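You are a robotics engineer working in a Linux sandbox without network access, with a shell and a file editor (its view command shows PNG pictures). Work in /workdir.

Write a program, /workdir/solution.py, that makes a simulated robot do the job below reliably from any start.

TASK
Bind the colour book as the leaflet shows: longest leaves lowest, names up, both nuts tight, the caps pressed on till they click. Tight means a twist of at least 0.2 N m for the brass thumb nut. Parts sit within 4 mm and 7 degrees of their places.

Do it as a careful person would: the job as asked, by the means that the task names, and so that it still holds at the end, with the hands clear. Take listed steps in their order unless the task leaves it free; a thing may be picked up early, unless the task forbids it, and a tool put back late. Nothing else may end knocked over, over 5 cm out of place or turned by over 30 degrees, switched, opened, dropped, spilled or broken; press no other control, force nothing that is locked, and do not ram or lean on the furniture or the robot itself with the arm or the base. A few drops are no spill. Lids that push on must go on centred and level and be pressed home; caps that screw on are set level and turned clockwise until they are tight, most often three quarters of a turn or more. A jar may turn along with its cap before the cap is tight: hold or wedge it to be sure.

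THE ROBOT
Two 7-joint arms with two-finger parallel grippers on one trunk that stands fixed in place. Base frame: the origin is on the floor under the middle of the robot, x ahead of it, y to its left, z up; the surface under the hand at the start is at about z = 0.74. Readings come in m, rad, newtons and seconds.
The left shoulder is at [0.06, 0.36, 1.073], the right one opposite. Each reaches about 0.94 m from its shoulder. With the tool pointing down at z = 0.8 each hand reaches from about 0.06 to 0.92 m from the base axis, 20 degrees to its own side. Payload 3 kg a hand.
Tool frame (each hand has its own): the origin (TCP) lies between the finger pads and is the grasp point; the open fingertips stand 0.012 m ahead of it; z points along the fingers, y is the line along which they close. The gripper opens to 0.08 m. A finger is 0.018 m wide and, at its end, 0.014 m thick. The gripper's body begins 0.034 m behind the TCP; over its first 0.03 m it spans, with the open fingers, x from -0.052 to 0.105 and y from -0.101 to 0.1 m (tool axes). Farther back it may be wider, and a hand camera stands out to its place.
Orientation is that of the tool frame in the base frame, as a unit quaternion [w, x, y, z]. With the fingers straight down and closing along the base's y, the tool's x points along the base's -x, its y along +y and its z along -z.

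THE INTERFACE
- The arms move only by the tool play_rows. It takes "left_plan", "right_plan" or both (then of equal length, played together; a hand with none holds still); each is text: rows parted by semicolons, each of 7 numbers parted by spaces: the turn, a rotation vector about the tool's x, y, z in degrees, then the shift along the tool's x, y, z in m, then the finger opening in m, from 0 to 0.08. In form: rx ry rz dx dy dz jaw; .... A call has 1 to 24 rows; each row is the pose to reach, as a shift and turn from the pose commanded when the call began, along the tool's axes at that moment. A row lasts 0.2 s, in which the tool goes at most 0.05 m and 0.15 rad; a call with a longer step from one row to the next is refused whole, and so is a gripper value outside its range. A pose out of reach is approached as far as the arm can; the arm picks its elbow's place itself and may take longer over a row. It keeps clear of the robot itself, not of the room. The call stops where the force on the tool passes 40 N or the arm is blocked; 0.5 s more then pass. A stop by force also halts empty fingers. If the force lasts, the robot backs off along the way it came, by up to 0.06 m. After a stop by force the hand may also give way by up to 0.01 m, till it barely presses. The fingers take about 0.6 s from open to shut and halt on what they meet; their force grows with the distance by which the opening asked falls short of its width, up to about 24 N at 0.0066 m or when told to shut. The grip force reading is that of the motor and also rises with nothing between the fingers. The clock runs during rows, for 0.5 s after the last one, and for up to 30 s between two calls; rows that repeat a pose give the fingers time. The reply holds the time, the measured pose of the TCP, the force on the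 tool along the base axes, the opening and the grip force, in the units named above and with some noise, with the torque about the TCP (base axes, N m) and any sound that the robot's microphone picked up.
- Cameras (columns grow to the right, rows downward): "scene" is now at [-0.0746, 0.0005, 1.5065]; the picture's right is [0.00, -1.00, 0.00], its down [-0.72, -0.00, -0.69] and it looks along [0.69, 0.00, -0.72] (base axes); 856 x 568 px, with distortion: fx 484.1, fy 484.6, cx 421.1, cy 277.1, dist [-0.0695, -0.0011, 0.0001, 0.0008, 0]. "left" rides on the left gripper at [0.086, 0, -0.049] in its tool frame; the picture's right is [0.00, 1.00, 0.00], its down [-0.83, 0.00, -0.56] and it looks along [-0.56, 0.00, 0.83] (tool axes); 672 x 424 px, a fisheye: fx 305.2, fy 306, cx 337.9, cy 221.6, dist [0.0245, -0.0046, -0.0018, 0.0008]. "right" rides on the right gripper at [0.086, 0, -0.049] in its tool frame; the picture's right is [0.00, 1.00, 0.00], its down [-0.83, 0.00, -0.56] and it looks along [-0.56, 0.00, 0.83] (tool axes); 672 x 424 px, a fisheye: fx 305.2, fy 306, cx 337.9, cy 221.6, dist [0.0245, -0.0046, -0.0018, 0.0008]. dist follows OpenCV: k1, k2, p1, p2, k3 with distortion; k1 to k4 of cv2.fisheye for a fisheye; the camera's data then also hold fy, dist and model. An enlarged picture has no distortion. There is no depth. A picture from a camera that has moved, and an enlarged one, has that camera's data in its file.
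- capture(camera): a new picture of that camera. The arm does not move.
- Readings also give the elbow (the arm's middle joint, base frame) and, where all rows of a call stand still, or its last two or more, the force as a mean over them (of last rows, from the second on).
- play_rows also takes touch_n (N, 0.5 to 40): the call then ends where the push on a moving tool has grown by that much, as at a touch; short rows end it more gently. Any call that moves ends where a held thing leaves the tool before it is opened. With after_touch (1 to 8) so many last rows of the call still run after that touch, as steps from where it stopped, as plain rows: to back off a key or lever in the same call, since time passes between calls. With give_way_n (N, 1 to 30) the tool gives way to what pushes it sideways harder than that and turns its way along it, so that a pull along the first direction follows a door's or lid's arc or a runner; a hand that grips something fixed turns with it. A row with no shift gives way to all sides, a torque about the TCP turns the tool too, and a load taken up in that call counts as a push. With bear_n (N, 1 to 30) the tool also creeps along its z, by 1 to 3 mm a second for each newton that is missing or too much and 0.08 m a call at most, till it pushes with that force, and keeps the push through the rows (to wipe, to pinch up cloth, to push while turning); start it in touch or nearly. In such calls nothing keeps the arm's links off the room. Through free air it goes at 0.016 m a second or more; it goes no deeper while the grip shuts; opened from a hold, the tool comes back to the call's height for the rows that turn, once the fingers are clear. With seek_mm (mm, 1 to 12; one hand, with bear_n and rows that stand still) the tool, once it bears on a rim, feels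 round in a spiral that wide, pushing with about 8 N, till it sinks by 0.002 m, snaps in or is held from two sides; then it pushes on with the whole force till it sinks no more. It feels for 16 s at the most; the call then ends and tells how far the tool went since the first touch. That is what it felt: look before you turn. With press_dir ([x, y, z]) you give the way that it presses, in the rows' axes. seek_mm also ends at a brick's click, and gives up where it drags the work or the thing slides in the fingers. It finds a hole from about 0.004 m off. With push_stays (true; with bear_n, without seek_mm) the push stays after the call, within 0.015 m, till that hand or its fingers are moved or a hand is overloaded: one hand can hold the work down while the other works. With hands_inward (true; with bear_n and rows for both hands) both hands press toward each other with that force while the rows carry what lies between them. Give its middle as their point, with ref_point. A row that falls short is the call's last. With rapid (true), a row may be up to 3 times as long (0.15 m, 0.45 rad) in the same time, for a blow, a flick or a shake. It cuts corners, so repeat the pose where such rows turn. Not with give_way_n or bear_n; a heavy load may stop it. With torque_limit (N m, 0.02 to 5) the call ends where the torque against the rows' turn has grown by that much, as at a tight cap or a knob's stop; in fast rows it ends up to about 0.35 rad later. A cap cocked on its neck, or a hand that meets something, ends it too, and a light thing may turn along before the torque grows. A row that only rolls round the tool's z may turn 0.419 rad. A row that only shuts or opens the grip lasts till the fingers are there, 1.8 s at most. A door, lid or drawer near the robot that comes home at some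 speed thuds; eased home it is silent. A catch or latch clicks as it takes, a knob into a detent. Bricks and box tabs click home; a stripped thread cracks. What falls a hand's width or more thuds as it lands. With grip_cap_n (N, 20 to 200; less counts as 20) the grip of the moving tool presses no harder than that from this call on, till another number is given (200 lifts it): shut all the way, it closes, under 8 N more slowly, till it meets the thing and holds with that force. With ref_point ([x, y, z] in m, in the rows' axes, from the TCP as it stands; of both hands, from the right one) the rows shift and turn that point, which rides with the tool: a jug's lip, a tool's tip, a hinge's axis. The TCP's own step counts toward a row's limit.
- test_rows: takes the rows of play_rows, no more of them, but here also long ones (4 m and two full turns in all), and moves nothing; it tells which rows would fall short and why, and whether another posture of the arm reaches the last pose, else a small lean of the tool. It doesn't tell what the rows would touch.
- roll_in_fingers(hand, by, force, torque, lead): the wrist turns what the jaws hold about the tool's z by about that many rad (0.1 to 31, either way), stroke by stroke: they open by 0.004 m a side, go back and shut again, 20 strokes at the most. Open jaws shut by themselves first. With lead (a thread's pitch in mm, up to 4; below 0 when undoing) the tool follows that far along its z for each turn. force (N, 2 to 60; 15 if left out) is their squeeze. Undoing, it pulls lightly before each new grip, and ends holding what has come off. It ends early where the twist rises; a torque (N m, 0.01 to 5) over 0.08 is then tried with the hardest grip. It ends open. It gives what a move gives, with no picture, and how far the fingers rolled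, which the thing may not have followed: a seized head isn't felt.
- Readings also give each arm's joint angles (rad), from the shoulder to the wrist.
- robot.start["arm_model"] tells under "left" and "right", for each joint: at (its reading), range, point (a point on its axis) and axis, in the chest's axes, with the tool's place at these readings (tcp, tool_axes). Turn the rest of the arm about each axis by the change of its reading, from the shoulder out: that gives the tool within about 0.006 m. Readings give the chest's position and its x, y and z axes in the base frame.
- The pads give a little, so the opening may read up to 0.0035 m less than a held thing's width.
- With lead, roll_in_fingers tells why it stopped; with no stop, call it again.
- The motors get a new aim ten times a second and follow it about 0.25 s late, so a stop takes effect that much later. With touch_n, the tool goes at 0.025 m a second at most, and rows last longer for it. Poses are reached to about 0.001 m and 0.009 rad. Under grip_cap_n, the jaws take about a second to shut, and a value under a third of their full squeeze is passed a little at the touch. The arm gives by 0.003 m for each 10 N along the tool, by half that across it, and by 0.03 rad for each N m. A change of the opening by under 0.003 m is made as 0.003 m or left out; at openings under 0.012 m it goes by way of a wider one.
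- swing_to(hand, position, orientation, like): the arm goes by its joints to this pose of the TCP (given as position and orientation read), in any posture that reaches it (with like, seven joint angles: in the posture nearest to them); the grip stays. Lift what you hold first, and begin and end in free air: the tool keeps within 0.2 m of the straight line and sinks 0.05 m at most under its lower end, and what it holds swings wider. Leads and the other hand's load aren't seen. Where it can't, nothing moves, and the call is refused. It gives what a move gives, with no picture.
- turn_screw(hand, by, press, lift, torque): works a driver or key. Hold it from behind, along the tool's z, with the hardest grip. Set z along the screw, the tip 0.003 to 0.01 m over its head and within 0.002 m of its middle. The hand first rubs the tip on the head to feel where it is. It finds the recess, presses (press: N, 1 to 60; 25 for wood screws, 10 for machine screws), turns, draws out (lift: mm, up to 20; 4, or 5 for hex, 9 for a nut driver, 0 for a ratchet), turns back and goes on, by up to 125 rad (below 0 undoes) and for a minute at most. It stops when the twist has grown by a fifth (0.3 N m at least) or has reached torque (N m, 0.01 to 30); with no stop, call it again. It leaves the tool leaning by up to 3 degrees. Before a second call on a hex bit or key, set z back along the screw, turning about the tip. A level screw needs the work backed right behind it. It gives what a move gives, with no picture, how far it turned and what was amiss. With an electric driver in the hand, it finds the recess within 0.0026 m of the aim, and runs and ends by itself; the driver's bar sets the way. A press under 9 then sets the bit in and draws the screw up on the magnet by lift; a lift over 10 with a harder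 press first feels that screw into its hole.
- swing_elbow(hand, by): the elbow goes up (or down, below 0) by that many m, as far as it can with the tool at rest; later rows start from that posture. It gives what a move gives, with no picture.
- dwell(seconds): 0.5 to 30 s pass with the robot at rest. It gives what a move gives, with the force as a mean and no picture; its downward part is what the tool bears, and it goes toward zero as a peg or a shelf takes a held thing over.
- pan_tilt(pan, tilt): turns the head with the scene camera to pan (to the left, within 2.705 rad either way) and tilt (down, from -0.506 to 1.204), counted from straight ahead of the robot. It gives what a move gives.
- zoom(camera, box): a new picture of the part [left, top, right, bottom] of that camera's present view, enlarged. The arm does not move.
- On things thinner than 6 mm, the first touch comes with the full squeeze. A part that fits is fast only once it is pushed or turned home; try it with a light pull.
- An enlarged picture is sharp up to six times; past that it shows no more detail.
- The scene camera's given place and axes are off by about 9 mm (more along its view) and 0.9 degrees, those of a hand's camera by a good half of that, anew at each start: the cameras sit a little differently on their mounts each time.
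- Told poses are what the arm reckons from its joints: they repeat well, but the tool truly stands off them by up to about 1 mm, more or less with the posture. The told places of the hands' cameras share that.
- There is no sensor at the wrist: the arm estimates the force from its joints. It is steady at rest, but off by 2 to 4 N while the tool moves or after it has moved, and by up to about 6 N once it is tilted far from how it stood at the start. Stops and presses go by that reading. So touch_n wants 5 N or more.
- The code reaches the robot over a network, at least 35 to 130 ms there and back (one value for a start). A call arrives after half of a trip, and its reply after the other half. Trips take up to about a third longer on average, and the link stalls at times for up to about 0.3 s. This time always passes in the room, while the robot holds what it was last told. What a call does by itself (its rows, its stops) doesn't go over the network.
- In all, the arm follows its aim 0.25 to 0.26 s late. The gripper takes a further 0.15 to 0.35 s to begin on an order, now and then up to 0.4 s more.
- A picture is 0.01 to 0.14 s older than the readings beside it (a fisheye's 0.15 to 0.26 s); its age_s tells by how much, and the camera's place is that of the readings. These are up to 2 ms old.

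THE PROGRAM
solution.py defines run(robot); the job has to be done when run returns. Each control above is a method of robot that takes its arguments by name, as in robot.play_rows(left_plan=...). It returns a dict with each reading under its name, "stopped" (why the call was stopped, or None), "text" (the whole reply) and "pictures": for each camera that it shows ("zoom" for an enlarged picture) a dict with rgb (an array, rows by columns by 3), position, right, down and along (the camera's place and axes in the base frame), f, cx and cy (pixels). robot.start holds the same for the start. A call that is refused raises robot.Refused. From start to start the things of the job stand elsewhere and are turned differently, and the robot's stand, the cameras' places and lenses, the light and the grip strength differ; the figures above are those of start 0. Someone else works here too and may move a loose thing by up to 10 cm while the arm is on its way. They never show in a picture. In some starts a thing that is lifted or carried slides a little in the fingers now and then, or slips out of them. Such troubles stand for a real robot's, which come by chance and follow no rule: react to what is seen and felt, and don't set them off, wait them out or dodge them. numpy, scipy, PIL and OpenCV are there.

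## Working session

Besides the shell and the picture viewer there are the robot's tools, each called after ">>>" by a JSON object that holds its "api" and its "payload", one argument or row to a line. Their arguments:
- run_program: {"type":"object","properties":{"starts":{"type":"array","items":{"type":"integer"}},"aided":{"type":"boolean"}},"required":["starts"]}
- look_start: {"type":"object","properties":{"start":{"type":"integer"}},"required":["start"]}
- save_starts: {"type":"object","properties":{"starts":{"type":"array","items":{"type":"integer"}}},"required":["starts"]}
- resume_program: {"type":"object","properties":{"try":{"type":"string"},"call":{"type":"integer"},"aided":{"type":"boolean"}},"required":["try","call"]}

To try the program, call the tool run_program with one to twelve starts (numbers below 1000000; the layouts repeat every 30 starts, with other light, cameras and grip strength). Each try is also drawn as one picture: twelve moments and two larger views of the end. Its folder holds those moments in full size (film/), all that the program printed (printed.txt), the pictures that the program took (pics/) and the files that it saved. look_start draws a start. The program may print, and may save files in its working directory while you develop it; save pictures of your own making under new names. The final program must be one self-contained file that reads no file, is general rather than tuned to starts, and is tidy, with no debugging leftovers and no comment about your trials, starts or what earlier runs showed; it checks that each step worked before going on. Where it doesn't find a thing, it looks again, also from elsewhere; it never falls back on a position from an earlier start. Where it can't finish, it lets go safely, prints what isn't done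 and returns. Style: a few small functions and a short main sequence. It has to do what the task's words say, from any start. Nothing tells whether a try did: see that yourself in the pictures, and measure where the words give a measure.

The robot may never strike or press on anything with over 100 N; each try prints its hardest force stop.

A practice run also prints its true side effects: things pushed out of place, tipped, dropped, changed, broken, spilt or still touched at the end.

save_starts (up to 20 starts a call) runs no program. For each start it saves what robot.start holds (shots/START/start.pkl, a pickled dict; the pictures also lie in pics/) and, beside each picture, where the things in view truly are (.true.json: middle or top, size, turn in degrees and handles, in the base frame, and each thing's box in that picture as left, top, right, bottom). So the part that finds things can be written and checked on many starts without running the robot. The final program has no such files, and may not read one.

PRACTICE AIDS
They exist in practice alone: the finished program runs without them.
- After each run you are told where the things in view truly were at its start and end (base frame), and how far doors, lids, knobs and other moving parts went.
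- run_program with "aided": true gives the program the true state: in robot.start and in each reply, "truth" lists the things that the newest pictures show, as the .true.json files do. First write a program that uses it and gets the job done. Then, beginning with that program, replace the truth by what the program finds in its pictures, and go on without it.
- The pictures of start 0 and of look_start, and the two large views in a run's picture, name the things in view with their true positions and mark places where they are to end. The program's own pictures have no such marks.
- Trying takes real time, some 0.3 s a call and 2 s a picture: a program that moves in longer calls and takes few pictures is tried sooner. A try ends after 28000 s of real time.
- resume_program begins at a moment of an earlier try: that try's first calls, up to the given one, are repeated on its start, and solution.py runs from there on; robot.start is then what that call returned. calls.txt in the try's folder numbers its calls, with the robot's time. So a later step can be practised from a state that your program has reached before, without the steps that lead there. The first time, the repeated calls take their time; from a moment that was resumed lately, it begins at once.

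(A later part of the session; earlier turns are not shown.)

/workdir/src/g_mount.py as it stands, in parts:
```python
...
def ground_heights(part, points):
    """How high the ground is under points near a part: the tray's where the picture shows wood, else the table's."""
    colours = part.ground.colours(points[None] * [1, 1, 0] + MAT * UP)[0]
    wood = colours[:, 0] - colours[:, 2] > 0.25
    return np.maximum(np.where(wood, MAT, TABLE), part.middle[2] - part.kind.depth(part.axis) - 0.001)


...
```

```bash
cd /workdir; cat src/b_plates.py src/d_survey.py
```

```text
# ---------------------------------------------------------------- finding flat parts and posts

LYING = (0.004, 0.004, 0.05, 0.002, 0.002, 0.001)
LOOSE = (0.1, 0.1, 0.1, 0.004, 0.004, 0.004)
HELD = (0.01, 0.05, 0.02, 0.004, 0.002, 0.003)


def ring(centre, radius, count=32):
    """Edge points of a hole or post, with directions leading off the plain surface round it."""
    return np.hstack([centre + radius * spokes(count), -spokes(count)])


def straight(start, end, outward):
    count = int(np.linalg.norm(np.subtract(end, start)) / 0.002)
    return np.hstack([np.linspace(start, end, count + 4)[2:-2], np.tile(outward, (count, 1))])


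@dataclass
class Plate:
    """A leaf or the bar. Its frame lies in its top face amid its holes; a leaf reaches out along -x."""
    length: float
    T: np.ndarray
    redness: float = 0.0
    fit: float = 0.0

    @property
    def is_bar(self):
        return self.length == BAR_LENGTH

    @property
    def thick(self):
        return BAR_THICK if self.is_bar else LEAF_THICK

    @property
    def width(self):
        return BAR_WIDTH if self.is_bar else LEAF_WIDTH

    @property
    def gape(self):
        """How wide the fingers open for it; there is little room between the bar and the board."""
        return self.width + (0.006 if self.is_bar else 0.014)

    @property
    def holes(self):
        places = (-2, -1, 1, 2) if self.is_bar else (-0.5, 0.5)
        return np.array([[0, PITCH * k, 0] for k in places])

    @property
    def corners(self):
        front, back, side = ((BAR_WIDTH / 2, -BAR_WIDTH / 2, BAR_LENGTH / 2) if self.is_bar
                             else (LEAF_HEAD, LEAF_HEAD - self.length, LEAF_WIDTH / 2))
        return np.array([[front, -side, 0], [front, side, 0], [back, side, 0], [back, -side, 0]])

    @property
    def middle(self):
        return carry(self.T, self.corners.mean(0))

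    @property
    def edges(self):
        """Its sides and holes; a leaf's far end, where the name is printed, is left out."""
        c = self.corners
        sides = [straight(c[k], c[(k + 1) % 4], spokes(4)[k]) for k in range(4) if self.is_bar or k != 2]
        return sides + [ring(hole, HOLE_RADIUS) for hole in self.holes]


def first_edges(view, points, directions, span):
    """Walk across each expected edge: how far off the first clear change of colour lies, and if there is one."""
    pixel = view.pixel_size(points.mean(0))
    steps = np.arange(-span - 3 * pixel, span + 3 * pixel, pixel / 2)
    lines = points[:, None] + directions[:, None] * steps[None, :, None]
    along = np.cross(directions, points - view.T[:3, 3])
    along *= pixel / np.linalg.norm(along, axis=1)[:, None]
    colours = np.exp([view.colours(lines + k * along[:, None]) for k in (-2, -1, 0, 1, 2)]).mean(0)
    colours /= colours.mean(1, keepdims=True)
    slope = 2 * np.linalg.norm(ndimage.gaussian_filter1d(colours, 2.0, axis=1, order=1), axis=2)
    inner = slope[:, 1:-1]
    peaks = (inner >= slope[:, :-2]) & (inner > slope[:, 2:]) & (np.abs(steps[1:-1]) < span)
    peaks &= inner > np.maximum(0.3 * (inner * peaks).max(1, keepdims=True), 0.03)
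    row, k = np.arange(len(points)), peaks.argmax(1) + 1
    before, top, after = slope[row, k - 1], slope[row, k], slope[row, k + 1]
    offsets = steps[k] + pixel / 4 * (before - after) / np.minimum(before - 2 * top + after, -1e-6)
    return offsets, peaks.any(1) & view.sees(points, 6)


def best_shift(view, edges, T, span, step, turn=0.0):
    """The frame shifted and turned in its own plane to where the picture has most contrast across these edges."""
    ticks = np.arange(-span, span + step / 2, step)
    shifts = np.array([(x, y, 0) for x in ticks for y in ticks])
    turns = int(np.radians(turn) * np.abs(edges[:, :2]).max() / step / 2 + 0.5)
    best = (0.0, T)
    for turned in (T @ frame([0, 0, 0], yaw) for yaw in np.linspace(-turn, turn, 2 * turns + 1) * bool(turns)):
        inner, outer = (view.colours(carry(turned, shifts[:, None] + edges[:, :3] + k * step * edges[:, 3:]))
                        for k in (-1, 1))
        contrast = np.tanh(np.linalg.norm(inner - outer, axis=2) / 0.25).mean(1)
        if contrast.max() > best[0]:
            best = (contrast.max(), turned @ frame(shifts[contrast.argmax()]))
    log('contrast', round(best[0], 2))  #DBG
    return best[1]


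def softened(misses, scale):
    """Misses for a least-squares fit in which the large ones count little."""
    return np.sign(misses) * scale * np.sqrt(np.log1p((misses / scale) ** 2))


def fit_edges(view, edges, T, freedom, spans=(0.003, 0.0015, 0.001), wall=0.0):
    """Move a frame till its edges lie on the picture's; `freedom` is the doubt in each turn (rad) and shift.

    Where the wall under an edge is in sight, the picture may have the edge anywhere on it.
    Returns the frame and, for each edge point, whether the picture has an edge there."""
    start, x, freedom = T, np.zeros(6), np.asarray(freedom)
    pixel = view.pixel_size(T[:3, 3])
    grain = max(pixel, 0.0004)
    for span in spans:
        points, directions = carry(T, edges[:, :3]), edges[:, 3:] @ T[:3, :3].T
        offsets, found = first_edges(view, points, directions, max(span, 2.5 * pixel))
        seen = view.project(points + directions * offsets[:, None])
        run = view.project(points + 1e-4 * np.cross(T[:3, 2], directions)) - view.project(points)
        across = run[:, ::-1] * [-1, 1] / (np.linalg.norm(run, axis=1)[:, None] + 1e-9)
        walls = np.maximum(((view.project(points - wall * T[:3, 2]) - view.project(points)) * across).sum(1), 0)

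        def misses(x):
            beyond = ((seen - view.project(carry(nudged(start, x * freedom), edges[:, :3]))) * across).sum(1)
            return (beyond - 0.9 * np.clip(beyond, 0, walls)) * pixel / grain

        scale, weight = max(0.7, span / grain / 8), np.sqrt(100 / len(edges))
        x = least_squares(lambda x: np.r_[weight * softened(misses(x)[found], scale), x], x, max_nfev=30).x
        T = nudged(start, x * freedom)
    return T, found & (np.abs(misses(x)) < 1.5)


def spots(view, z, reach, inner, outer):
    """Round spots in a level plane: its points, and each one's colour less that of twelve points round it."""
    points, colours = view.from_above(z, reach, 0.001)
    middle, smooth = cv2.GaussianBlur(colours, (0, 0), inner * 1000 / 2), cv2.GaussianBlur(colours, (0, 0), 0.6)
    offsets = np.round(spokes(12)[:, :2] * outer * 1000).astype(int)
    return points, np.array([middle - np.roll(smooth, k, (0, 1)) for k in offsets])


def summits(points, strength, least):
    tops = (strength == ndimage.maximum_filter(strength, 9)) & (strength > least)
    return points[tops][np.argsort(-strength[tops])]


def find_holes(view, z, reach=0.3):
    points, contrast = spots(view, z, reach, 0.003, 0.006)
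    strength = np.linalg.norm(contrast.mean(0), axis=2) - 2 * np.linalg.norm(contrast.std(0), axis=2)
    return summits(points, strength * view.sees(points), 0.12)[:120]


def hole_pairs(view, z=LEAF_REST):
    """Frames amid two holes that are a pitch apart, with y along the pair."""
    return [frame((a + b) / 2, heading(b - a) + 90) for a, b in itertools.combinations(find_holes(view, z), 2)
            if abs(np.linalg.norm(a - b) - PITCH) < 0.003]


def fit_plate(view, plate, freedom, spans=(0.003, 0.0015, 0.001), doubt=0.0):
    """The plate where the picture shows it, or None if one of its sides or holes in view is not there."""
    pieces = [piece[view.sees(carry(plate.T, piece[:, :3]), 8)] for piece in plate.edges]
    pieces = [piece for piece in pieces if len(piece) > 5]
    if len(pieces) < 5:
        return None
    T, good = fit_edges(view, np.vstack(pieces), plate.T, freedom, spans, plate.thick)
    shares = [part.mean() for part in np.split(good, np.cumsum([len(piece) for piece in pieces])[:-1])]
    plate.shares = np.round(shares, 2)  #DBG
    if min(shares) < 0.5 - doubt or np.mean(shares) < 0.8 - doubt:
        return None
    return Plate(plate.length, T, plate.redness, np.mean(shares))


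def redness_of(view, leaf):
    """Red against green in a leaf, less that of the ground beside it, which takes the camera's cast out."""
    x = np.linspace(LEAF_HEAD - leaf.length + 0.025, -0.008, 15)[:, None]
    colours = view.colours(carry(leaf.T, np.stack(np.broadcast_arrays(x, [-0.01, 0.01, -0.036, 0.036], 0.0), -1)))
    redness = colours[..., 0] - colours[..., 1]
    return float(np.median(redness[:, :2]) - np.median(redness[:, 2:]))


def leaf_length(view, leaf):
    """Which length a leaf has, by how far its sides stand out; None if its end is not in sight."""
    reach = np.arange(0.005, LENGTHS[0] + 0.02, 0.001)
    across = np.array([-0.020, 0.020, -0.029, 0.029])
    strips = carry(leaf.T, np.stack(np.broadcast_arrays(LEAF_HEAD - reach[:, None], across, 0.0), -1))
    colours = ndimage.gaussian_filter1d(view.colours(strips), 1.0, axis=0)
    contrast = np.linalg.norm(colours[:, :2] - colours[:, 2:], axis=2).mean(1)
    faint = ndimage.binary_opening(contrast < 0.45 * np.median(contrast[:55]), np.ones(6))
    end = 50 + faint[50:].argmax()
    length = min(LENGTHS, key=lambda length: abs(length - reach[end]))
    leaf.reach = reach[end]  #DBG
    return length if view.sees(strips[20:end + 6]).all() and abs(length - reach[end]) < 0.006 else None


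def find_plates(view, z=LEAF_REST, freedom=LYING):
    """The leaves and the bar that lie in plain sight at about height z."""
    found = []
    for pair, turn in itertools.product(hole_pairs(view, z), (0, 180)):
        T = pair @ frame([0, 0, 0], turn)
        leaf = fit_plate(view, Plate(LENGTHS[-1], T), freedom)
        if leaf:
            leaf.length = leaf_length(view, leaf)
            plate = leaf.length and Plate(leaf.length, leaf.T, redness_of(view, leaf), leaf.fit)
        else:
            T = T @ frame([0, 1.5 * PITCH, 0.002]) @ frame([0, 0, 0], 180 * (T[0, 0] < 0))
            plate = fit_plate(view, Plate(BAR_LENGTH, T), freedom)
        if plate and all(np.linalg.norm(plate.T[:3, 3] - other.T[:3, 3]) > 0.006 for other in found):
            found.append(plate)
    return found


POSTS = np.array([[0, PITCH * k, tip - BOARD] for k, tip in
                  ((2, THREAD_TIP), (1, PLAIN_TIP), (-1, PLAIN_TIP), (-2, THREAD_TIP))])


def find_board(view):
    """How well four bright tips stand in a row, and the board's frame: in its top face, x away from the robot."""
    points, contrast = spots(view, PLAIN_TIP, 0.25, 0.003, 0.007)
    bright = np.sort(contrast[..., 2], axis=0)[3] * view.sees(points)
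    bright = ndimage.maximum_filter(bright, 5)
    best = (0.0, None)
    for yaw in range(-40, 41, 2):
        offsets = np.round(carry(frame([0, 0, 0], yaw), POSTS)[:, :2] * 1000).astype(int)
        each = np.array([np.roll(bright, -k, (0, 1)) for k in offsets])
        score = (2 * each.min(0) + each.mean(0)) / 3
        if score.max() > best[0]:
            best = (score.max(), frame([*points.reshape(-1, 3)[score.argmax(), :2], BOARD], yaw))
    log('board', best[0])  #DBG
    return best


def fit_board(view, board, posts=POSTS):
    """The board's frame from a close picture of some of its posts' tips, or None if they are not there."""
    about = frame(posts.mean(0))
    edges = np.vstack([ring(post - drop * UP, radius, 24) for post in posts - about[:3, 3]
                       for drop, radius in ((0.0013, POST_RADIUS), (0, POST_RADIUS - 0.00115))])
    edges = edges[view.sees(carry(board @ about, edges[:, :3]), 12)]
    if len(edges) < 40 * min(len(posts), 2):
        return None
    several = len(posts) > 1
    T = best_shift(view, edges, board @ about, 0.008, 0.0004, 5 * several)
    freedom = [1e-6, 1e-6, 0.02, 0.002, 0.002, 0.001] if several else [1e-6, 1e-6, 1e-6, 0.002, 0.002, 1e-6]
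    T, good = fit_edges(view, edges, T, freedom, (0.0007, 0.0005, 0.0005))
    log('fit_board', (T @ np.linalg.inv(about))[:3, 3], round(heading(T[:, 0]), 2), len(edges), good.mean().round(2))  #DBG
    return T @ np.linalg.inv(about) if good.mean() > 0.75 else None


# ---------------------------------------------------------------- getting to know the place

def hole_pixels(view, hole):
    """Where the middle of a hole lies in a picture, or None."""
    sight = hole - view.T[:3, 3]
    if tilt_of(-sight / np.linalg.norm(sight)) > 48 or not view.sees(hole + 0.008 * spokes(6)).all():
        return None
    T, good = fit_edges(view, ring(np.zeros(3), HOLE_RADIUS), frame(hole), [1e-6] * 3 + [0.003] * 3, (0.002, 0.001))
    middle = view.project(T[:3, 3])
    return middle if good.mean() > 0.75 else None


def camera_fix(views, pairs):
    """The camera's true seat on its mount, from pairs of holes seen in several views; also the pixels' misfit."""
    ends = np.array([[0, -PITCH / 2, 0], [0, PITCH / 2, 0]])
    holes = np.vstack([carry(T, ends) for T in pairs])
    sightings = []
    for view in views:
        for seen, (k, pair) in itertools.product(hole_pairs(view), enumerate(pairs)):
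            agreement = seen[:3, 1] @ pair[:3, 1]
            if np.linalg.norm(seen[:3, 3] - pair[:3, 3]) < 0.04 and abs(agreement) > 0.99:
                middles = [hole_pixels(view, hole) for hole in carry(seen, ends * np.sign(agreement))]
                if all(middle is not None for middle in middles):
                    sightings += [(view, 2 * k + end, middle) for end, middle in enumerate(middles)]
    if len(sightings) < 30:
        return None, np.inf
    groups = [(view, [k for v, k, _ in sightings if v is view], np.array([p for v, _, p in sightings if v is view]))
              for view in views]

    def misses(x):
        places = holes + np.c_[x[7:].reshape(-1, 2), np.full(len(holes), x[6])]
        return np.concatenate([(view.project(places[ks], nudged(view.told, x[:6])) - pixels).ravel()
                               for view, ks, pixels in groups if ks])

    x = least_squares(lambda x: np.r_[misses(x), x[6] / 0.0003, x[7:] / 0.05], np.zeros(7 + 2 * len(holes)),
                      loss="soft_l1", f_scale=0.7, x_scale=0.001).x
    log('calib', len(sightings), np.degrees(x[:3]), x[3:7] * 1e3, np.median(np.abs(misses(x))))  #DBG
    return x[:6], np.median(np.abs(misses(x)))


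def leaf_heads(view):
    """Hole pairs that have a leaf's head round them."""
    return [T for T in hole_pairs(view) if any(
        fit_plate(view, Plate(LENGTHS[-1], T @ frame([0, 0, 0], turn)), LOOSE) for turn in (0, 180))]


def calibrate(arm):
    """Look at the leaves' holes from several sides to learn how the hand's camera really sits."""
    for x, y in ((0.74, 0.22), (0.70, 0.12), (0.78, 0.32), (0.62, 0.25)):
        arm.travel(arm.looking_at([x, y * arm.outward, LEAF_REST], 0.25))
        pairs = leaf_heads(arm.look())
        pairs = sorted(pairs, key=lambda T: abs(T[1, 3] - y * arm.outward))[:8]
        if len(pairs) < 3:
            continue
        middle = np.mean([T[:3, 3] for T in pairs], axis=0) * [1, 1, 0] + [-0.02, 0, LEAF_REST]
        middle[0] = min(middle[0], 0.76)
        views = []
        for dx, dy, yaw, lean in ((0, 0.06, 0, 25), (0.04, -0.06, 0, 28), (-0.06, 0, 0, 20), (0, 0, 0, 2),
                                  (0, 0, 60, 10), (-0.02, 0, 120, 10), (-0.02, 0, 80, 32)):
            arm.travel(arm.looking_at(middle + [dx, dy * arm.outward, 0], 0.185, yaw * arm.outward, lean))
            views.append(arm.look())
        fix, misfit = camera_fix(views, pairs)
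        if misfit < 0.35:
            arm.fix = fix
            return
    raise Trouble(f"the {arm.side} camera finds no leaves to calibrate on")


def spot_board(arm):
    """Look for the posts from one place after another, and keep the clearest sight of them."""
    best = (0.3, None)
    for x, y in ((0.76, 0.0), (0.76, 0.12), (0.76, -0.12), (0.68, 0.05), (0.68, -0.05)):
        arm.travel(arm.looking_at([x, y, PLAIN_TIP], 0.2, 0, 30))
        best = max(best, find_board(arm.look()), key=lambda found: found[0])
        if best[0] > 0.5:
            break
    if best[1] is None:
        raise Trouble("the board's posts are not to be seen")
    arm.board = best[1]


def locate_board(arm):
    """Measure the posts from close by with this arm's own camera."""
    for _ in range(3):
        if arm.board is not None:
            tips = carry(arm.board, POSTS)
            arm.travel(arm.looking_at(tips.mean(0), 0.105, heading(arm.board[:, 0]), 28))
            arm.board = fit_board(arm.look(tips * 1.25 - tips.mean(0) * 0.25), arm.board)
            if arm.board is not None:
                return
        spot_board(arm)
    raise Trouble("the board's posts are not to be made out")


def survey(arm, places):
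    """The plates that lie about as seen from over these places; where sightings differ, the closest and best counts."""
    found = []
    for x, y in places:
        arm.travel(arm.looking_at([x, y, LEAF_REST], 0.25), jaw=0.08)
        view = arm.look()
        found += [(np.linalg.norm(plate.middle - view.T[:3, 3]), plate) for plate in find_plates(view)]
    found.sort(key=lambda item: item[0] - 2 * item[1].fit)
    plates = distinct([plate for distance, plate in found if distance < 0.35])
    log('survey', arm.side, *['\n   %d %s %.1f %.2f' % (p.length * 1e3 + .5, p.T[:3, 3], heading(p.T[:, 0]), p.redness) for p in plates])  #DBG
    return plates


def distinct(plates):
    kept = []
    for plate in plates:
        if all(np.linalg.norm(plate.middle - other.middle) > 0.02 for other in kept):
            kept.append(plate)
    return kept


def take_stock(arms):
    """Find the board, the bar and the leaves; these as (green, red) pairs, the longest first."""
    plates = []
    for back, sides in ((0.10, (0.15, 0.29)), (0.17, (0.05, 0.22, 0.38)), (0.02, (0.12, 0.25, 0.38))):
        for arm in arms:
            arm.take_turn()
            if arm.board is None:
                calibrate(arm)
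                arm.board = arm.partner.board
                locate_board(arm)
            x, y = arm.board[:2, 3]
            plates = distinct(survey(arm, [(x - back, y + arm.outward * side) for side in sides]) + plates)
        pairs = [sorted((p for p in plates if p.length == length), key=lambda p: p.redness) for length in LENGTHS]
        if all(len(pair) == 2 for pair in pairs):
            return pairs
    raise Trouble("not all of the leaves are to be seen")
```

```bash
cd /workdir; cat src/e_stack.py; cat dev/m9.py dev/m2.py; cat tools/res.sh tools/build.sh tools/lg.sh tools/brief.sh; ls dev
```

```text
# ---------------------------------------------------------------- stacking the leaves and the bar

PAD_DEPTH = 0.003
CLEAR = THREAD_TIP + 0.008


@dataclass
class Grip:
    """Where the pads' lowest corner takes a plate (in its frame), and the hand's yaw from the plate's, and lean.

    The tip is how far the plate's far edge is raised at its seat, which lets the arm reach farther."""
    point: np.ndarray
    turn: float
    lean: float
    tip: float = 0.0

    def on(self, T, arm):
        attitude = arm.pose_of(T @ Pose(np.zeros(3), self.turn, self.lean).matrix)
        yaw = wrap(attitude.yaw, arm.bearing(T[:3, 3]) + 140 * arm.outward)
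        return pose_putting(pad_corner(attitude.lean), carry(T, self.point), yaw, attitude.lean, attitude.roll)

    def at(self, seat):
        return seat @ frame([-BAR_THICK / 2 * np.radians(self.tip), 0, 0], pitch=-self.tip)


def grips_for(plate, arm):
    """Ways to hold a plate by its long sides, the handiest first."""
    depth = -plate.thick - PAD_DEPTH
    if plate.is_bar:
        return [Grip(np.array([0, 0, depth]), -90 * arm.outward, lean, tip) for tip in (0, 2, 4) for lean in (25, 33, 42)]
    handy = min(plate.length / 2 - LEAF_HEAD, 0.045) + 0.005
    return [Grip(np.array([-back, 0, depth]), 0.0, lean) for lean in (25, 33, 40)
            for back in np.arange(handy, plate.length - LEAF_HEAD - 0.003, 0.006)]


def choose_grip(arm, plate, seat):
    """The first grip that is in reach and clear of the posts, both where the plate lies and at its seat."""
    def room(grip):
        poses = [grip.on(T, arm) for T in (plate.T, arm.board @ grip.at(seat))]
        gaps = [clearance(pose, plate.gape, post_lines(arm.board)) - 0.009 for pose in poses]
        return min(0, *gaps, *(LONGEST_STRETCH - arm.stretch(pose) for pose in poses))
    grip = max(grips_for(plate, arm), key=room)  #DBG
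    log('grip', grip.point, grip.lean, grip.tip, round(room(grip), 4))  #DBG
    return max(grips_for(plate, arm), key=room)


def head_of(plate):
    """Points that frame a plate's holes."""
    corners = plate.corners * [1, 1.2, 1] + np.outer([1, 1, 0, 0], [0.006, 0, 0])
    corners[:, 0] = np.maximum(corners[:, 0], -0.035)
    return carry(plate.T, corners)


def pick_plate(arm, plate, grip):
    """Take a plate from where it is thought to lie; gives its frame in the tool's, or None if it is not there."""
    arm.travel(grip.on(plate.T, arm).shifted(0.025 * UP), jaw=plate.gape, height=CLEAR + 0.016)
    plate = fit_plate(arm.look(head_of(plate)), plate, LYING, (0.004, 0.002, 0.001))
    if plate is None:
        return None
    log('pick', plate.length, plate.T[:3, 3], heading(plate.T[:, 0]))  #DBG
    arm.reach(grip.on(plate.T, arm).shifted(0.014 * UP), within=0.002)
    if not arm.go(grip.on(plate.T, arm), touch_n=10) or not arm.grip(plate.width - 0.0045, plate.width + 0.0025):
        arm.fingers(plate.gape)
        return None
    held = np.linalg.inv(arm.T) @ plate.T
    held[1, 3] -= carry(held, grip.point)[1]
    return held


def pose_for(arm, held, place):
    """The pose that brings a held plate's frame onto another."""
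    return arm.pose_of(place @ np.linalg.inv(held))


def seen_in_hand(arm, view, plate, held):
    guess = Plate(plate.length, arm.T @ held)
    seen = fit_plate(view, guess, HELD, (0.005, 0.003, 0.0015, 0.001), doubt=0.15)
    log('   in hand', seen and step_between(guess.T, seen.T) * [57, 57, 57, 1e3, 1e3, 1e3], guess.shares)  #DBG
    return seen and np.linalg.inv(arm.T) @ seen.T


def line_up(arm, plate, held, seat):
    """Hold a plate just short of its posts and measure both in one picture; gives its frame in the tool's."""
    posts = POSTS[np.abs(POSTS[:, 1] - seat[1, 3]) < (0.05 if plate.is_bar else 0.02)]
    for _ in range(3):
        short = arm.board @ frame([-0.028, 0, CLEAR + plate.thick - BOARD - seat[2, 3]]) @ seat
        arm.travel(pose_for(arm, held, short), height=pose_for(arm, held, short).position[2])
        view = arm.look(np.vstack([head_of(Plate(plate.length, short)), carry(arm.board, posts + [0.01, 0, 0])]))
        held, board = seen_in_hand(arm, view, plate, held), fit_board(view, arm.board, posts)
        if held is None:
            raise Trouble("a plate sits askew in the fingers")
        if board is not None:
            arm.board = board
            return held
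        spot_board(arm)
    raise Trouble("the posts are not to be made out")


def thread_on(arm, plate, held, seat):
    """Bring a held plate's holes over their posts, slide it down them and let it go just over its seat."""
    for _ in range(3):
        held = line_up(arm, plate, held, seat)
        down = pose_for(arm, held, arm.board @ seat)
        tips = down.shifted((PLAIN_TIP - BOARD - seat[2, 3] + plate.thick) * UP)
        arm.reach(tips.shifted(0.006 * UP), within=0.0015)
        arm.go(tips.shifted(-0.003 * UP), speed=0.1, touch_n=15)
        now = seen_in_hand(arm, arm.look(head_of(Plate(plate.length, arm.T @ held))), plate, held)
        if not arm.stopped and now is not None and np.linalg.norm(step_between(held, now)[3:]) < 0.002:
            arm.go(down.shifted((PAD_DEPTH + 0.002) * UP), speed=0.2, touch_n=15)
            arm.fingers(arm.width + 0.007)
            arm.reach(arm.asked.at_height(CLEAR + 0.016))
            return
        held = held if now is None else now
        arm.reach(tips.shifted(0.012 * UP))
    raise Trouble("a plate does not go over its posts")


def is_seated(arm, plate, seat):
    guess = Plate(plate.length, arm.board @ seat)
    seen = fit_plate(arm.look(head_of(guess)), guess, HELD)
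    log('   seated', seen and step_between(guess.T, seen.T) * [57, 57, 57, 1e3, 1e3, 1e3], guess.shares)  #DBG
    return seen is not None


def lay_plate(arm, plate, seat):
    arm.take_turn()
    grip = choose_grip(arm, plate, seat)
    held = pick_plate(arm, plate, grip)
    if held is None:
        raise Trouble("leaf not there")
    thread_on(arm, plate, held, grip.at(seat))
    is_seated(arm, plate, seat)


def run(robot):
    bench = resumed(robot)
    log(len(bench.leaves))
    for post in POSTS[[3, 0]]:
        log('NUT', post)
        put_on_post(bench, NUT, post)
    log('CAP')
    put_on_post(bench, CAP, POSTS[2])


def run(robot):
    left, right = Arm(robot, 'left'), Arm(robot, 'right')
    left.partner, right.partner = right, left
    pairs = take_stock((left, right))
    arm = right
    for level, pair in enumerate(pairs):
        jobs = [(left if leaf.middle[1] > left.board[1, 3] else right, leaf, side) for leaf, side in zip(pair, (1, -1))]
        for arm, leaf, side in sorted(jobs, key=lambda job: job[0] is not arm):
            log('LEAF', level, side, arm.side)
            lay_plate(arm, leaf, frame([0, side * 1.5 * PITCH, (level + 1) * LEAF_THICK]))
    pickle.dump(dict(lf=left.fix, rf=right.fix, lb=left.board, rb=right.board), open('state.pkl', 'wb'))
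    arm = left if left.board[1, 3] > 0 else right
    arm.take_turn()
    log('BAR')
    bar = [p for p in survey(arm, [(arm.board[0, 3] - 0.19, arm.board[1, 3])]) if p.is_bar][0]
    lay_plate(arm, bar, frame([0, 0, BAR_SEAT - BOARD]))
    arm.park()
#!/bin/bash
# res.sh run main.py : dev build whose run() starts from a resumed moment; calibration is taken from that run's log
cd /workdir
python3 - "$1" > /tmp/state.py <<'P'
import sys,re,numpy as np
L=open(f'/workdir/runs/{sys.argv[1]}/log.txt',errors='replace').read()
c=re.findall(r'calib \d+ \[(.*?)\] \[(.*?)\]',L)
fx=[list(np.radians(np.array(a.split(),float)))+list(np.array(b.split(),float)[:3]/1e3) for a,b in c]
b=re.findall(r'fit_board \[(.*?)\] (\S+)',L)[-1]
print('\n\nFIX =',[[float(v) for v in f] for f in fx]); print('BOARD0 =',[float(v) for v in b[0].split()],',',b[1])
lv={}
for l,p,h in re.findall(r'\n   (\d+) \[(.*?)\] (\S+) \S+',L):
    p=[float(v) for v in p.split()]
    if int(l)!=132: lv.setdefault((int(l),round(p[1]*50)),(int(l)/1000,p,float(h)))
print('LEAVES =',list(lv.values()))
print('''
class Resumed:
    def __init__(self, robot):
        self.r = robot
        self.start = dict(robot.capture(camera='left'))
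        self.start['pictures'] = {**self.start['pictures'], **robot.capture(camera='right')['pictures']}
        self.start = {**robot.dwell(seconds=0.5), 'pictures': self.start['pictures']}
    def __getattr__(self, k): return getattr(self.r, k)

def resumed(robot):
    robot = Resumed(robot)
    bench = Bench(robot); left, right = bench.arms
    bench.leaves = [Plate(l, frame(p, h)) for l, p, h in LEAVES]
    for arm, fix in zip((left, right), FIX):
        arm.fix, arm.board, arm.jaw = np.array(fix), frame(*BOARD0), round(arm.width, 3)
    return bench
''')
P
cat src/*.py /tmp/state.py $2 > solution.py; python3 -m py_compile solution.py
#!/bin/bash
# build.sh [extra main]  -> dev build ; build.sh final -> stripped
cd /workdir
if [ "$1" = final ]; then cat src/*.py | grep -v '#DBG' > solution.py; else cat src/*.py $1 > solution.py; fi
python3 -m py_compile solution.py
#!/bin/bash
# lg.sh run pattern nlines : compact log
sed -E 's/ j \[[^]]*\]//; s/ +/ /g; s/\[ /[/g; s/ \]/]/g' /workdir/runs/$1/log.txt | grep -a -A${3:-30} -m1 -E "$2" | cut -c1-${4:-200}
#!/bin/bash
grep -a -E "${2:-fit_board|in hand|LEAF|BAR|seated|^board|stopped|^grip}" /workdir/runs/$1/log.txt | sed -n '/LEAF\|BAR/,$p' | sed -E 's/([0-9]\.[0-9])[0-9]{3}([] ])/\1\2/g' | tr -s ' ' | tr '\n' '|' | sed 's/LEAF/\nLEAF/g; s/BAR/\nBAR/'; echo
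base0.py
e1.py
e2.py
e3.py
fixes020.pkl
load.py
m1.py
m2.py
m3.py
m4.py
m5.py
m6.py
m7.py
m8.py
m9.py
t1.py
t10.py
t11.py
t12.py
t13.py
t14.py
t2.py
t3.py
t4.py
t5.py
t6.py
t7.py
t8.py
t9.py
vis0.py
```

```bash
cd /workdir; sed -i 's/wood = colours\[:, 0\] - colours\[:, 2\] > 0.25/wood = colours[:, 0] - colours[:, 2] > 0.35/' src/g_mount.py; tools/res.sh 018_start4 dev/m9.py
```

```text
(no output)
```

>>> {"api": "resume_program", "payload": {
  "try": "018_start4",
  "call": 315
}}

```text
start 4: the program crashed; ended at 1303 s after 431 calls; force stops 0; side effects: none; picture: runs/031_start4/film.png
truly, at the start (base frame, m): clay shade leaf middle [0.796, 0.272, 0.759], turned -90.0 degrees; sage shade leaf middle [0.653, 0.272, 0.759], turned -90.0 degrees; pine shade leaf middle [0.781, 0.198, 0.759], turned -90.0 degrees; mist shade leaf middle [0.638, 0.198, 0.759], turned -90.0 degrees; peach shade leaf middle [0.819, 0.124, 0.759], turned -90.0 degrees; brick shade leaf middle [0.675, 0.124, 0.759], turned -90.0 degrees; moss shade leaf middle [0.804, 0.05, 0.759], turned -90.0 degrees; amber shade leaf middle [0.661, 0.05, 0.759], turned -90.0 degrees; willow shade leaf middle [0.819, -0.21, 0.759], turned -90.0 degrees; ivy shade leaf middle [0.675, -0.21, 0.759], turned -90.0 degrees; rust shade leaf middle [0.781, -0.284, 0.759], turned -90.0 degrees; shell shade leaf middle [0.638, -0.284, 0.759], turned -90.0 degrees; fern shade leaf middle [0.796, -0.358, 0.759], turned -90.0 degrees; apricot shade leaf middle [0.653, -0.358, 0.759], turned -90.0 degrees; clamp bar middle [0.588, -0.08, 0.76], turned -90.0 degrees; brass thumb nut middle [0.78, -0.435, 0.756], turned 30.0 degrees
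truly, at the end (base frame, m): clay shade leaf middle [0.733, -0.116, 0.773], turned -90.0 degrees; sage shade leaf middle [0.748, -0.043, 0.783], turned -90.0 degrees; pine shade leaf middle [0.718, -0.044, 0.763], turned -90.0 degrees; mist shade leaf middle [0.763, -0.044, 0.793], turned -90.0 degrees; peach shade leaf middle [0.755, -0.116, 0.788], turned -90.0 degrees; brick shade leaf middle [0.725, -0.116, 0.768], turned -91.0 degrees; moss shade leaf middle [0.741, -0.045, 0.778], turned -90.0 degrees; amber shade leaf middle [0.74, -0.116, 0.778], turned -90.0 degrees; willow shade leaf middle [0.756, -0.044, 0.788], turned -90.0 degrees; ivy shade leaf middle [0.726, -0.045, 0.768], turned -90.0 degrees; rust shade leaf middle [0.718, -0.116, 0.763], turned -90.0 degrees; shell shade leaf middle [0.763, -0.117, 0.793], turned -90.0 degrees; fern shade leaf middle [0.733, -0.045, 0.773], turned -90.0 degrees; apricot shade leaf middle [0.748, -0.116, 0.783], turned -90.0 degrees; clamp bar middle [0.783, -0.08, 0.799], turned -90.0 degrees; brass thumb nut middle [0.782, -0.128, 0.816], turned 145.0 degrees
Traceback (most recent call last):
  File "solution.py", line 1440, in run
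    put_on_post(bench, CAP, POSTS[2])
    ~~~~~~~~~~~^^^^^^^^^^^^^^^^^^^^^^
  File "solution.py", line 1332, in put_on_post
    raise Trouble(f"no {kind.name} goes on its post")
<run_path>.Trouble: no cap goes on its post
```

```bash
cd /workdir; ls runs | tail -3; grep -a -v -E '^ +[lr] [0-9]+ err|shot|contrast' runs/031_start4/log.txt | cut -c1-220 | head -120
```

```text
029_start4
030_start4
031_start4
13
NUT [ 0.     -0.048   0.0565]
   swing [ 0.6201 -0.4602  0.9798] [-40.1954   9.9563  -0.1472] [-0.323, 0.113, 0.161, 2.222, -0.176, 0.665, -2.473] 496.4 None
likely nut 2.03(0.896,-0.393) 1.48(0.777,-0.437) 0.95(0.969,-0.451) 0.65(1.020,-0.530) 0.59(1.002,-0.185) 0.48(0.504,-0.525) 0.39(0.996,-0.708)
fit_part nut [ 0.8993 -0.3904  0.754 ] tilt 51 to -1 score 0.68
fit_part nut [ 0.7792 -0.4342  0.7599] tilt 1 to -116 score 0.74
likely cap 1.84(0.813,-0.487) 1.71(0.547,-0.485) 1.17(0.981,-0.435) 0.74(0.981,-0.471) 0.67(0.505,-0.266) 0.39(0.640,-0.152) 0.36(0.990,-0.711)
fit_part cap [ 0.8173 -0.4888  0.7485] tilt 2 to -88 score 0.59
fit_part cap [ 0.5464 -0.487   0.7484] tilt 2 to -79 score 0.65
hold right nut [ 0.7792 -0.4342  0.7599] 2.9 [-116.   25.    0.] 0.32 [-0.004  0.     0.008]
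fit_part nut [ 0.779  -0.4345  0.7599] tilt 5 to 131 score 0.61
fit_part nut [ 0.7546 -0.1264  0.8405] tilt 6 to -31 score 0.53
fit_board [ 0.7814 -0.0795  0.7618] 0.05 96 0.97
   in hand [-0.6955  0.7698  0.3724]
   sunk [ 0.1959 -0.2043  3.4433]
fit_part nut [ 0.7813 -0.1274  0.8226] tilt 1 to 16 score 0.77
   on post [-0.0525  0.174  10.0825]
NUT [0.     0.048  0.0565]
hold right nut [ 0.8993 -0.3904  0.754 ] 56.1 [-1. 20.  0.] None [0.    0.    0.008]
fit_part nut [ 0.8994 -0.3907  0.754 ] tilt 53 to 2 score 0.73
set down [ 0.6652 -0.2088  0.7485] [-255.9755   47.        0.    ] 0
fit_part nut [ 0.6648 -0.2116  0.7596] tilt 0 to -114 score 0.72
hold left nut [ 0.6648 -0.2116  0.7596] 2.7 [-9. 25.  0.] 0.05298876565740432 [-0.004  0.     0.008]
fit_part nut [ 0.6649 -0.2138  0.7596] tilt 2 to 136 score 0.78
fit_part nut [ 0.7552 -0.0327  0.8397] tilt 5 to 85 score 0.53
fit_board [ 0.7812 -0.081   0.7614] -0.11 96 0.95
   in hand [ 0.1408 -1.0122 -0.1429]
   sunk [-0.606   0.0543  3.3806]
fit_part nut [ 0.7813 -0.0334  0.8224] tilt 4 to 90 score 0.77
   on post [ 0.0078 -0.4127  9.8706]
CAP
hold right cap [ 0.8173 -0.4888  0.7485] 2.2 [-88.  25.   0.] -0.11302981551873811 [-0.007   0.      0.0118]
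fit_part cap [ 0.8171 -0.4896  0.7485] tilt 3 to 73 score 0.70
fit_part cap [ 0.7548 -0.1046  0.8354] tilt 4 to -4 score 0.46
fit_board [ 0.7814 -0.0795  0.7614] -0.11 48 1.0
   in hand [-0.4506  0.4138  0.243 ]
   sunk [ 0.3479 -0.5908 -1.9098]
set down [ 0.6652 -0.2088  0.7485] [-255.9755   30.        0.    ] 0
fit_part cap [ 0.664  -0.2068  0.7574] tilt 0 to 104 score 0.65
hold right cap [ 0.664  -0.2068  0.7574] 2.0 [-16.  25.   0.] -0.11302981460691362 [-0.007   0.      0.0118]
fit_part cap [ 0.6642 -0.2073  0.7574] tilt 3 to 157 score 0.76
fit_part cap [ 0.7555 -0.1029  0.8354] tilt 5 to -35 score 0.44
fit_board [ 0.7815 -0.0795  0.7614] -0.11 48 1.0
   in hand [ 0.0872  0.8875 -0.0732]
   sunk [ 0.6208 -0.4555 -1.3907]
set down [ 0.6652 -0.2088  0.7485] [-255.9755   30.        0.    ] 0
fit_part cap [ 0.6637 -0.2065  0.7571] tilt 2 to -66 score 0.66
hold right cap [ 0.5464 -0.487   0.7484] 2.3 [-79.  33.   0.] -0.1130298143458793 [-0.007   0.      0.0118]
fit_part cap [ 0.5462 -0.4872  0.7484] tilt 3 to -128 score 0.61
fit_part cap [ 0.7559 -0.1034  0.8355] tilt 4 to 86 score 0.45
fit_board [ 0.7815 -0.0795  0.7614] -0.11 48 1.0
   in hand [ 0.2207  0.0073 -0.0858]
   sunk [-0.4049  0.0723 -1.4587]
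set down [0.6651 0.1243 0.7485] [-51.3284  36.       0.    ] 0
fit_part cap [0.6654 0.1242 0.7574] tilt 1 to -88 score 0.73
hold left cap [0.6654 0.1242 0.7574] 2.9 [92. 25.  0.] -0.11302981442242252 [-0.007   0.      0.0118]
fit_part cap [0.6663 0.123  0.7574] tilt 1 to -77 score 0.79
fit_part cap [ 0.7556 -0.1041  0.8349] tilt 3 to 93 score 0.46
fit_board [ 0.7813 -0.081   0.7614] -0.11 48 0.98
   in hand [ 0.5422 -1.1535 -0.4044]
   sunk [-0.6956  0.6193 -1.2004]
set down [0.6651 0.1243 0.7485] [68.7167 30.      0.    ] 0
fit_part cap [0.6649 0.1241 0.7564] tilt 6 to -91 score 0.61
hold left cap [0.6649 0.1241 0.7564] 2.9 [89. 25.  0.] -0.11302981475640757 [-0.007  -0.      0.0118]
fit_part cap [0.6657 0.1242 0.7564] tilt 2 to -107 score 0.80
fit_part cap [ 0.7558 -0.1055  0.8359] tilt 2 to 86 score 0.43
fit_board [ 0.7813 -0.0812  0.7614] -0.11 48 0.98
   in hand [ 0.4974 -1.0389 -0.3676]
   sunk [ 0.5282  0.7867 -1.6469]
set down [0.6651 0.1243 0.7485] [68.7167 30.      0.    ] 0
fit_part cap [0.6647 0.125  0.7565] tilt 0 to -157 score 0.71
hold right cap [0.6647 0.125  0.7565] 1.5 [ 8. 25.  0.] -0.11302981423835971 [-0.007   0.      0.0118]
fit_part cap [0.6648 0.1255 0.7565] tilt 2 to -164 score 0.77
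fit_part cap [ 0.7541 -0.1047  0.8361] tilt 5 to -5 score 0.44
fit_board [ 0.7814 -0.0795  0.7614] -0.11 48 0.98
   in hand [-1.1177  0.2748  0.6219]
   sunk [-1.2083  0.5951 -2.1486]
set down [0.6651 0.1243 0.7485] [-51.3284  20.       0.    ] 0
fit_part cap [0.6643 0.1249 0.7573] tilt 3 to -84 score 0.65
hold left cap [0.6643 0.1249 0.7573] 3.0 [96. 25.  0.] -0.11302981462672694 [-0.007   0.      0.0118]
   swing [ 0.6195 -0.4603  0.9802] [-40.0396   9.9111  -0.0526] [-0.382, 0.113, 0.22, 2.224, -0.185, 0.667, -2.47] 1091.2 None
fit_part cap [0.6648 0.1233 0.7573] tilt 2 to -26 score 0.79
fit_part cap [ 0.7562 -0.1044  0.8354] tilt 7 to 91 score 0.41
fit_board [ 0.7855 -0.0815  0.7614] -0.11 48 0.88
   in hand [ 0.1925 -1.2098 -0.1799]
   sunk [-1.0014  0.107  -1.2949]
set down [0.6651 0.1243 0.7485] [68.7167 30.      0.    ] 0
fit_part cap [0.6659 0.125  0.7566] tilt 1 to -123 score 0.73
hold left cap [0.6659 0.125  0.7566] 2.2 [57. 25.  0.] -10.9706586982687 [-0.007   0.      0.0118]
fit_part cap [0.6668 0.1246 0.7566] tilt 3 to 160 score 0.78
fit_part cap [ 0.7591 -0.1065  0.8356] tilt 3 to 60 score 0.42
fit_board [ 0.7809 -0.0813  0.7614] -0.11 48 1.0
   in hand [-0.1998 -1.0777 -0.0561]
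   sunk [ 0.2784  0.4698 -1.7277]
set down [0.6651 0.1243 0.7485] [68.7167 30.      0.    ] 0
fit_part cap [0.6653 0.1248 0.7565] tilt 3 to -100 score 0.68
hold left cap [0.6653 0.1248 0.7565] 2.7 [80. 25.  0.] -0.11302981411739882 [-0.007   0.      0.0118]
fit_part cap [0.666  0.1239 0.7565] tilt 1 to -166 score 0.79
fit_part cap [ 0.7548 -0.106   0.8351] tilt 3 to 89 score 0.41
fit_board [ 0.7813 -0.0811  0.7614] -0.11 48 1.0
   in hand [ 0.1348 -1.0619 -0.1439]
   sunk [-0.7729  0.6628 -1.7317]
set down [0.6651 0.1243 0.7485] [68.7167 30.      0.    ] 0
fit_part cap [0.6646 0.1243 0.7566] tilt 5 to -67 score 0.61
hold left cap [0.6646 0.1243 0.7566] 3.3 [113.  25.   0.] -0.11302981443497703 [-0.007   0.      0.0118]
fit_part cap [0.6657 0.1238 0.7566] tilt 1 to -139 score 0.80
fit_part cap [ 0.7562 -0.1061  0.8342] tilt 3 to 99 score 0.42
fit_board [ 0.786  -0.0819  0.7614] -0.11 48 0.92
   in hand [ 0.6061 -1.21   -0.4409]
   sunk [-0.8406  0.8904 -1.1973]
set down [0.6651 0.1243 0.7485] [68.7167 20.      0.    ] 0
fit_part cap [0.6654 0.1246 0.7562] tilt 9 to -104 score 0.60
```

View /workdir/runs/031_start4/film.png

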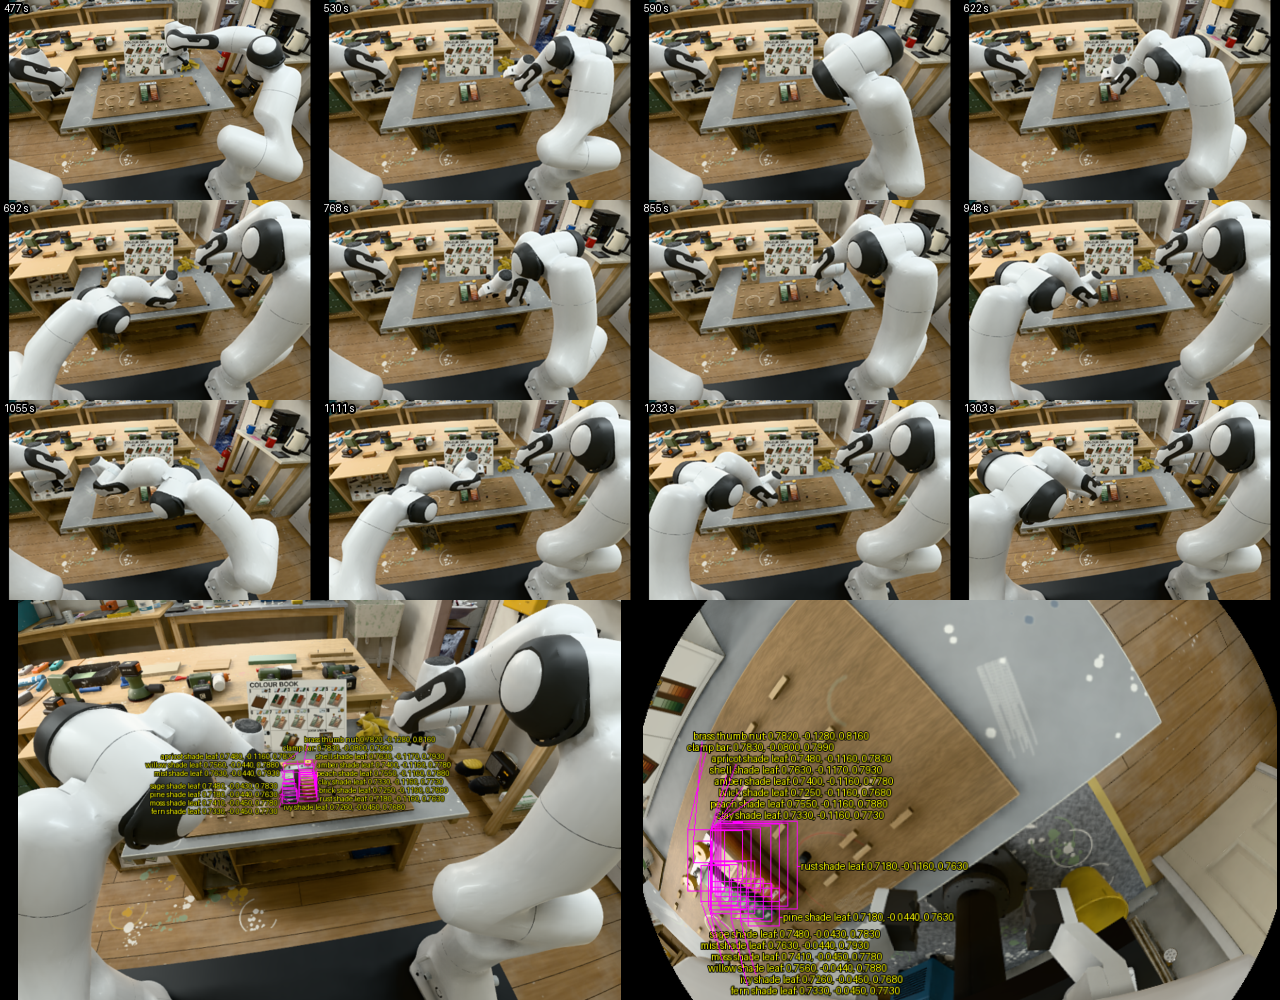

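```bash
cd /workdir; tools/lg.sh 031_start4 '^CAP' 32 230; grep -a -n -A1 'sunk' runs/031_start4/log.txt | grep shot | tr '\n' ' '
```

```text
CAP
hold right cap [0.8173 -0.4888 0.7485] 2.2 [-88. 25. 0.] -0.11302981551873811 [-0.007 0. 0.0118]
 l 5 err [-0.1 -0.2 0.] -0.1 -0.1 at [0.7205 -0.0276 0.93] 0 28 0.1 f [-1.5 1.8 1.] w 0.0602 713.5 
 l 15 err [0. -0.2 1.1] 0.0 0.2 at [0.62 0.4598 0.9811] 40 10 0.1 f [1.5 0.6 0.7] w 0.0602 717.1 
 r 10 err [-0.3 0.4 -0.1] 0.1 -0.3 at [0.817 -0.4898 0.8699] -88 25 -0.0 f [1.1 1.2 1.1] w 0.0284 719.7 
 r 5 err [0.2 0.3 -0.] 0.1 -0.3 at [0.8175 -0.4899 0.7921] -88 25 -0.0 f [0.7 0.1 -0.2] w 0.0284 721.3 
 shot 29
fit_part cap [0.8171 -0.4896 0.7485] tilt 3 to 73 score 0.70
 r 4 err [0.3 0.2 -0.] 0.1 0.3 at [0.8174 -0.4907 0.7801] -88 25 -0.1 f [0.8 -0.9 0.2] w 0.0284 723.1 
 r 5 err [-0.1 -0.6 0.3] 0.1 0.3 at [0.817 -0.4915 0.7624] -88 25 -0.1 f [-0.5 -0.3 0.7] w 0.0284 724.8 {'touch_n': 8} 
 r 2 err [-0.1 -0.4 -0.2] -0.0 0.4 at [0.817 -0.4913 0.7619] -88 25 0.3 f [0.8 -0.2 -0.4] w 0.0132 726.2 
 r 4 err [-0.4 -0.6 0.4] 0.2 0.3 at [0.8167 -0.4915 0.7925] -88 25 0.0 f [1.1 -0.7 -0.5] w 0.0132 727.6 
 r 5 err [0.3 0.2 0.1] 0.0 0.0 at [0.817 -0.4913 0.8701] -88 25 0.0 f [-0.3 0. 0.4] w 0.0132 729.2 
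 r 15 err [0.2 0.5 0.1] -0.2 0.3 at [0.7571 -0.1044 0.8701] 0 25 -0.0 f [0.2 -1. 1.1] w 0.0132 732.8 
 r 4 err [0.1 -0.1 -0.2] 0.2 0.2 at [0.757 -0.105 0.8486] 0 25 -0.0 f [-0.8 -0.2 1.2] w 0.0132 734.2 
 shot 30
fit_part cap [0.7548 -0.1046 0.8354] tilt 4 to -4 score 0.46
contrast 0.91
fit_board [0.7814 -0.0795 0.7614] -0.11 48 1.0
 in hand [-0.4506 0.4138 0.243]
 r 4 err [-0.3 -0. -0.6] 0.2 0.2 at [0.7833 -0.1039 0.841] 0 25 -0.0 f [0.6 0.1 0.2] w 0.0132 736.0 
 r 8 err [-0.3 0.6 5.4] 0.2 0.3 at [0.7833 -0.1033 0.8385] 0 25 -0.1 f [-0.6 -0.1 1.] w 0.0132 737.8 {'touch_n': 7} stopped in row 6 (right hand): the force on the tool changed by as much as was asked; the commanded pose now lies 
 sunk [0.3479 -0.5908 -1.9098]
 shot 31
 r 4 err [0.3 -0.4 -0.2] -0.4 -0.6 at [0.7839 -0.1043 0.8484] 0 24 -0.0 f [-0.8 -0.6 0.] w 0.0132 739.3 
set down [0.6652 -0.2088 0.7485] [-255.9755 30. 0.] 0
 r 4 err [0.8 -0.6 -0.2] 0.0 0.0 at [0.7847 -0.1049 0.8698] 0 24 -0.0 f [-1.2 0.1 0.9] w 0.0132 740.7 
 r 20 err [0.3 -0.1 -0.2] -0.3 0.1 at [0.7249 -0.1564 0.8698] -128 27 -0.3 f [0.3 -0.1 0.3] w 0.0132 745.3 
 r 20 err [-0.2 -0. 0.] -0.4 -0.0 at [0.6648 -0.2082 0.87] -256 30 0.3 f [-0.9 0.1 1.9] w 0.0132 749.9 
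 r 5 err [0.1 0.2 0.2] -0.3 0.0 at [0.6651 -0.208 0.7833] -256 30 0.3 f [-1. 1.4 0.6] w 0.0132 751.5 
 r 7 err [-0.3 0.1 0.3] 0.2 0.1 at [0.6647 -0.2081 0.7714] -256 30 0.2 f [-1.6 1.4 0.8] w 0.0132 753.5 {'touch_n': 7} 
 r 2 err [-0.3 0.1 0.3] 0.2 0.1 at [0.6647 -0.2081 0.7714] -256 30 0.2 f [-1.7 1.5 0.8] w 0.0251 754.7 
 r 4 err [-0.3 -0.1 -0.2] 0.1 0.2 at [0.6647 -0.2083 0.8009] -256 30 0.2 f [-0.4 -0.1 -0.3] w 0.0251 756.1 
80-  shot 19 140-  shot 27 170-  shot 31 213-  shot 37 255-  shot 43 297-  shot 49 335-  shot 55 375-  shot 61 418-  shot 67 457-  shot 73 496-  shot 79 534-  shot 85 
```

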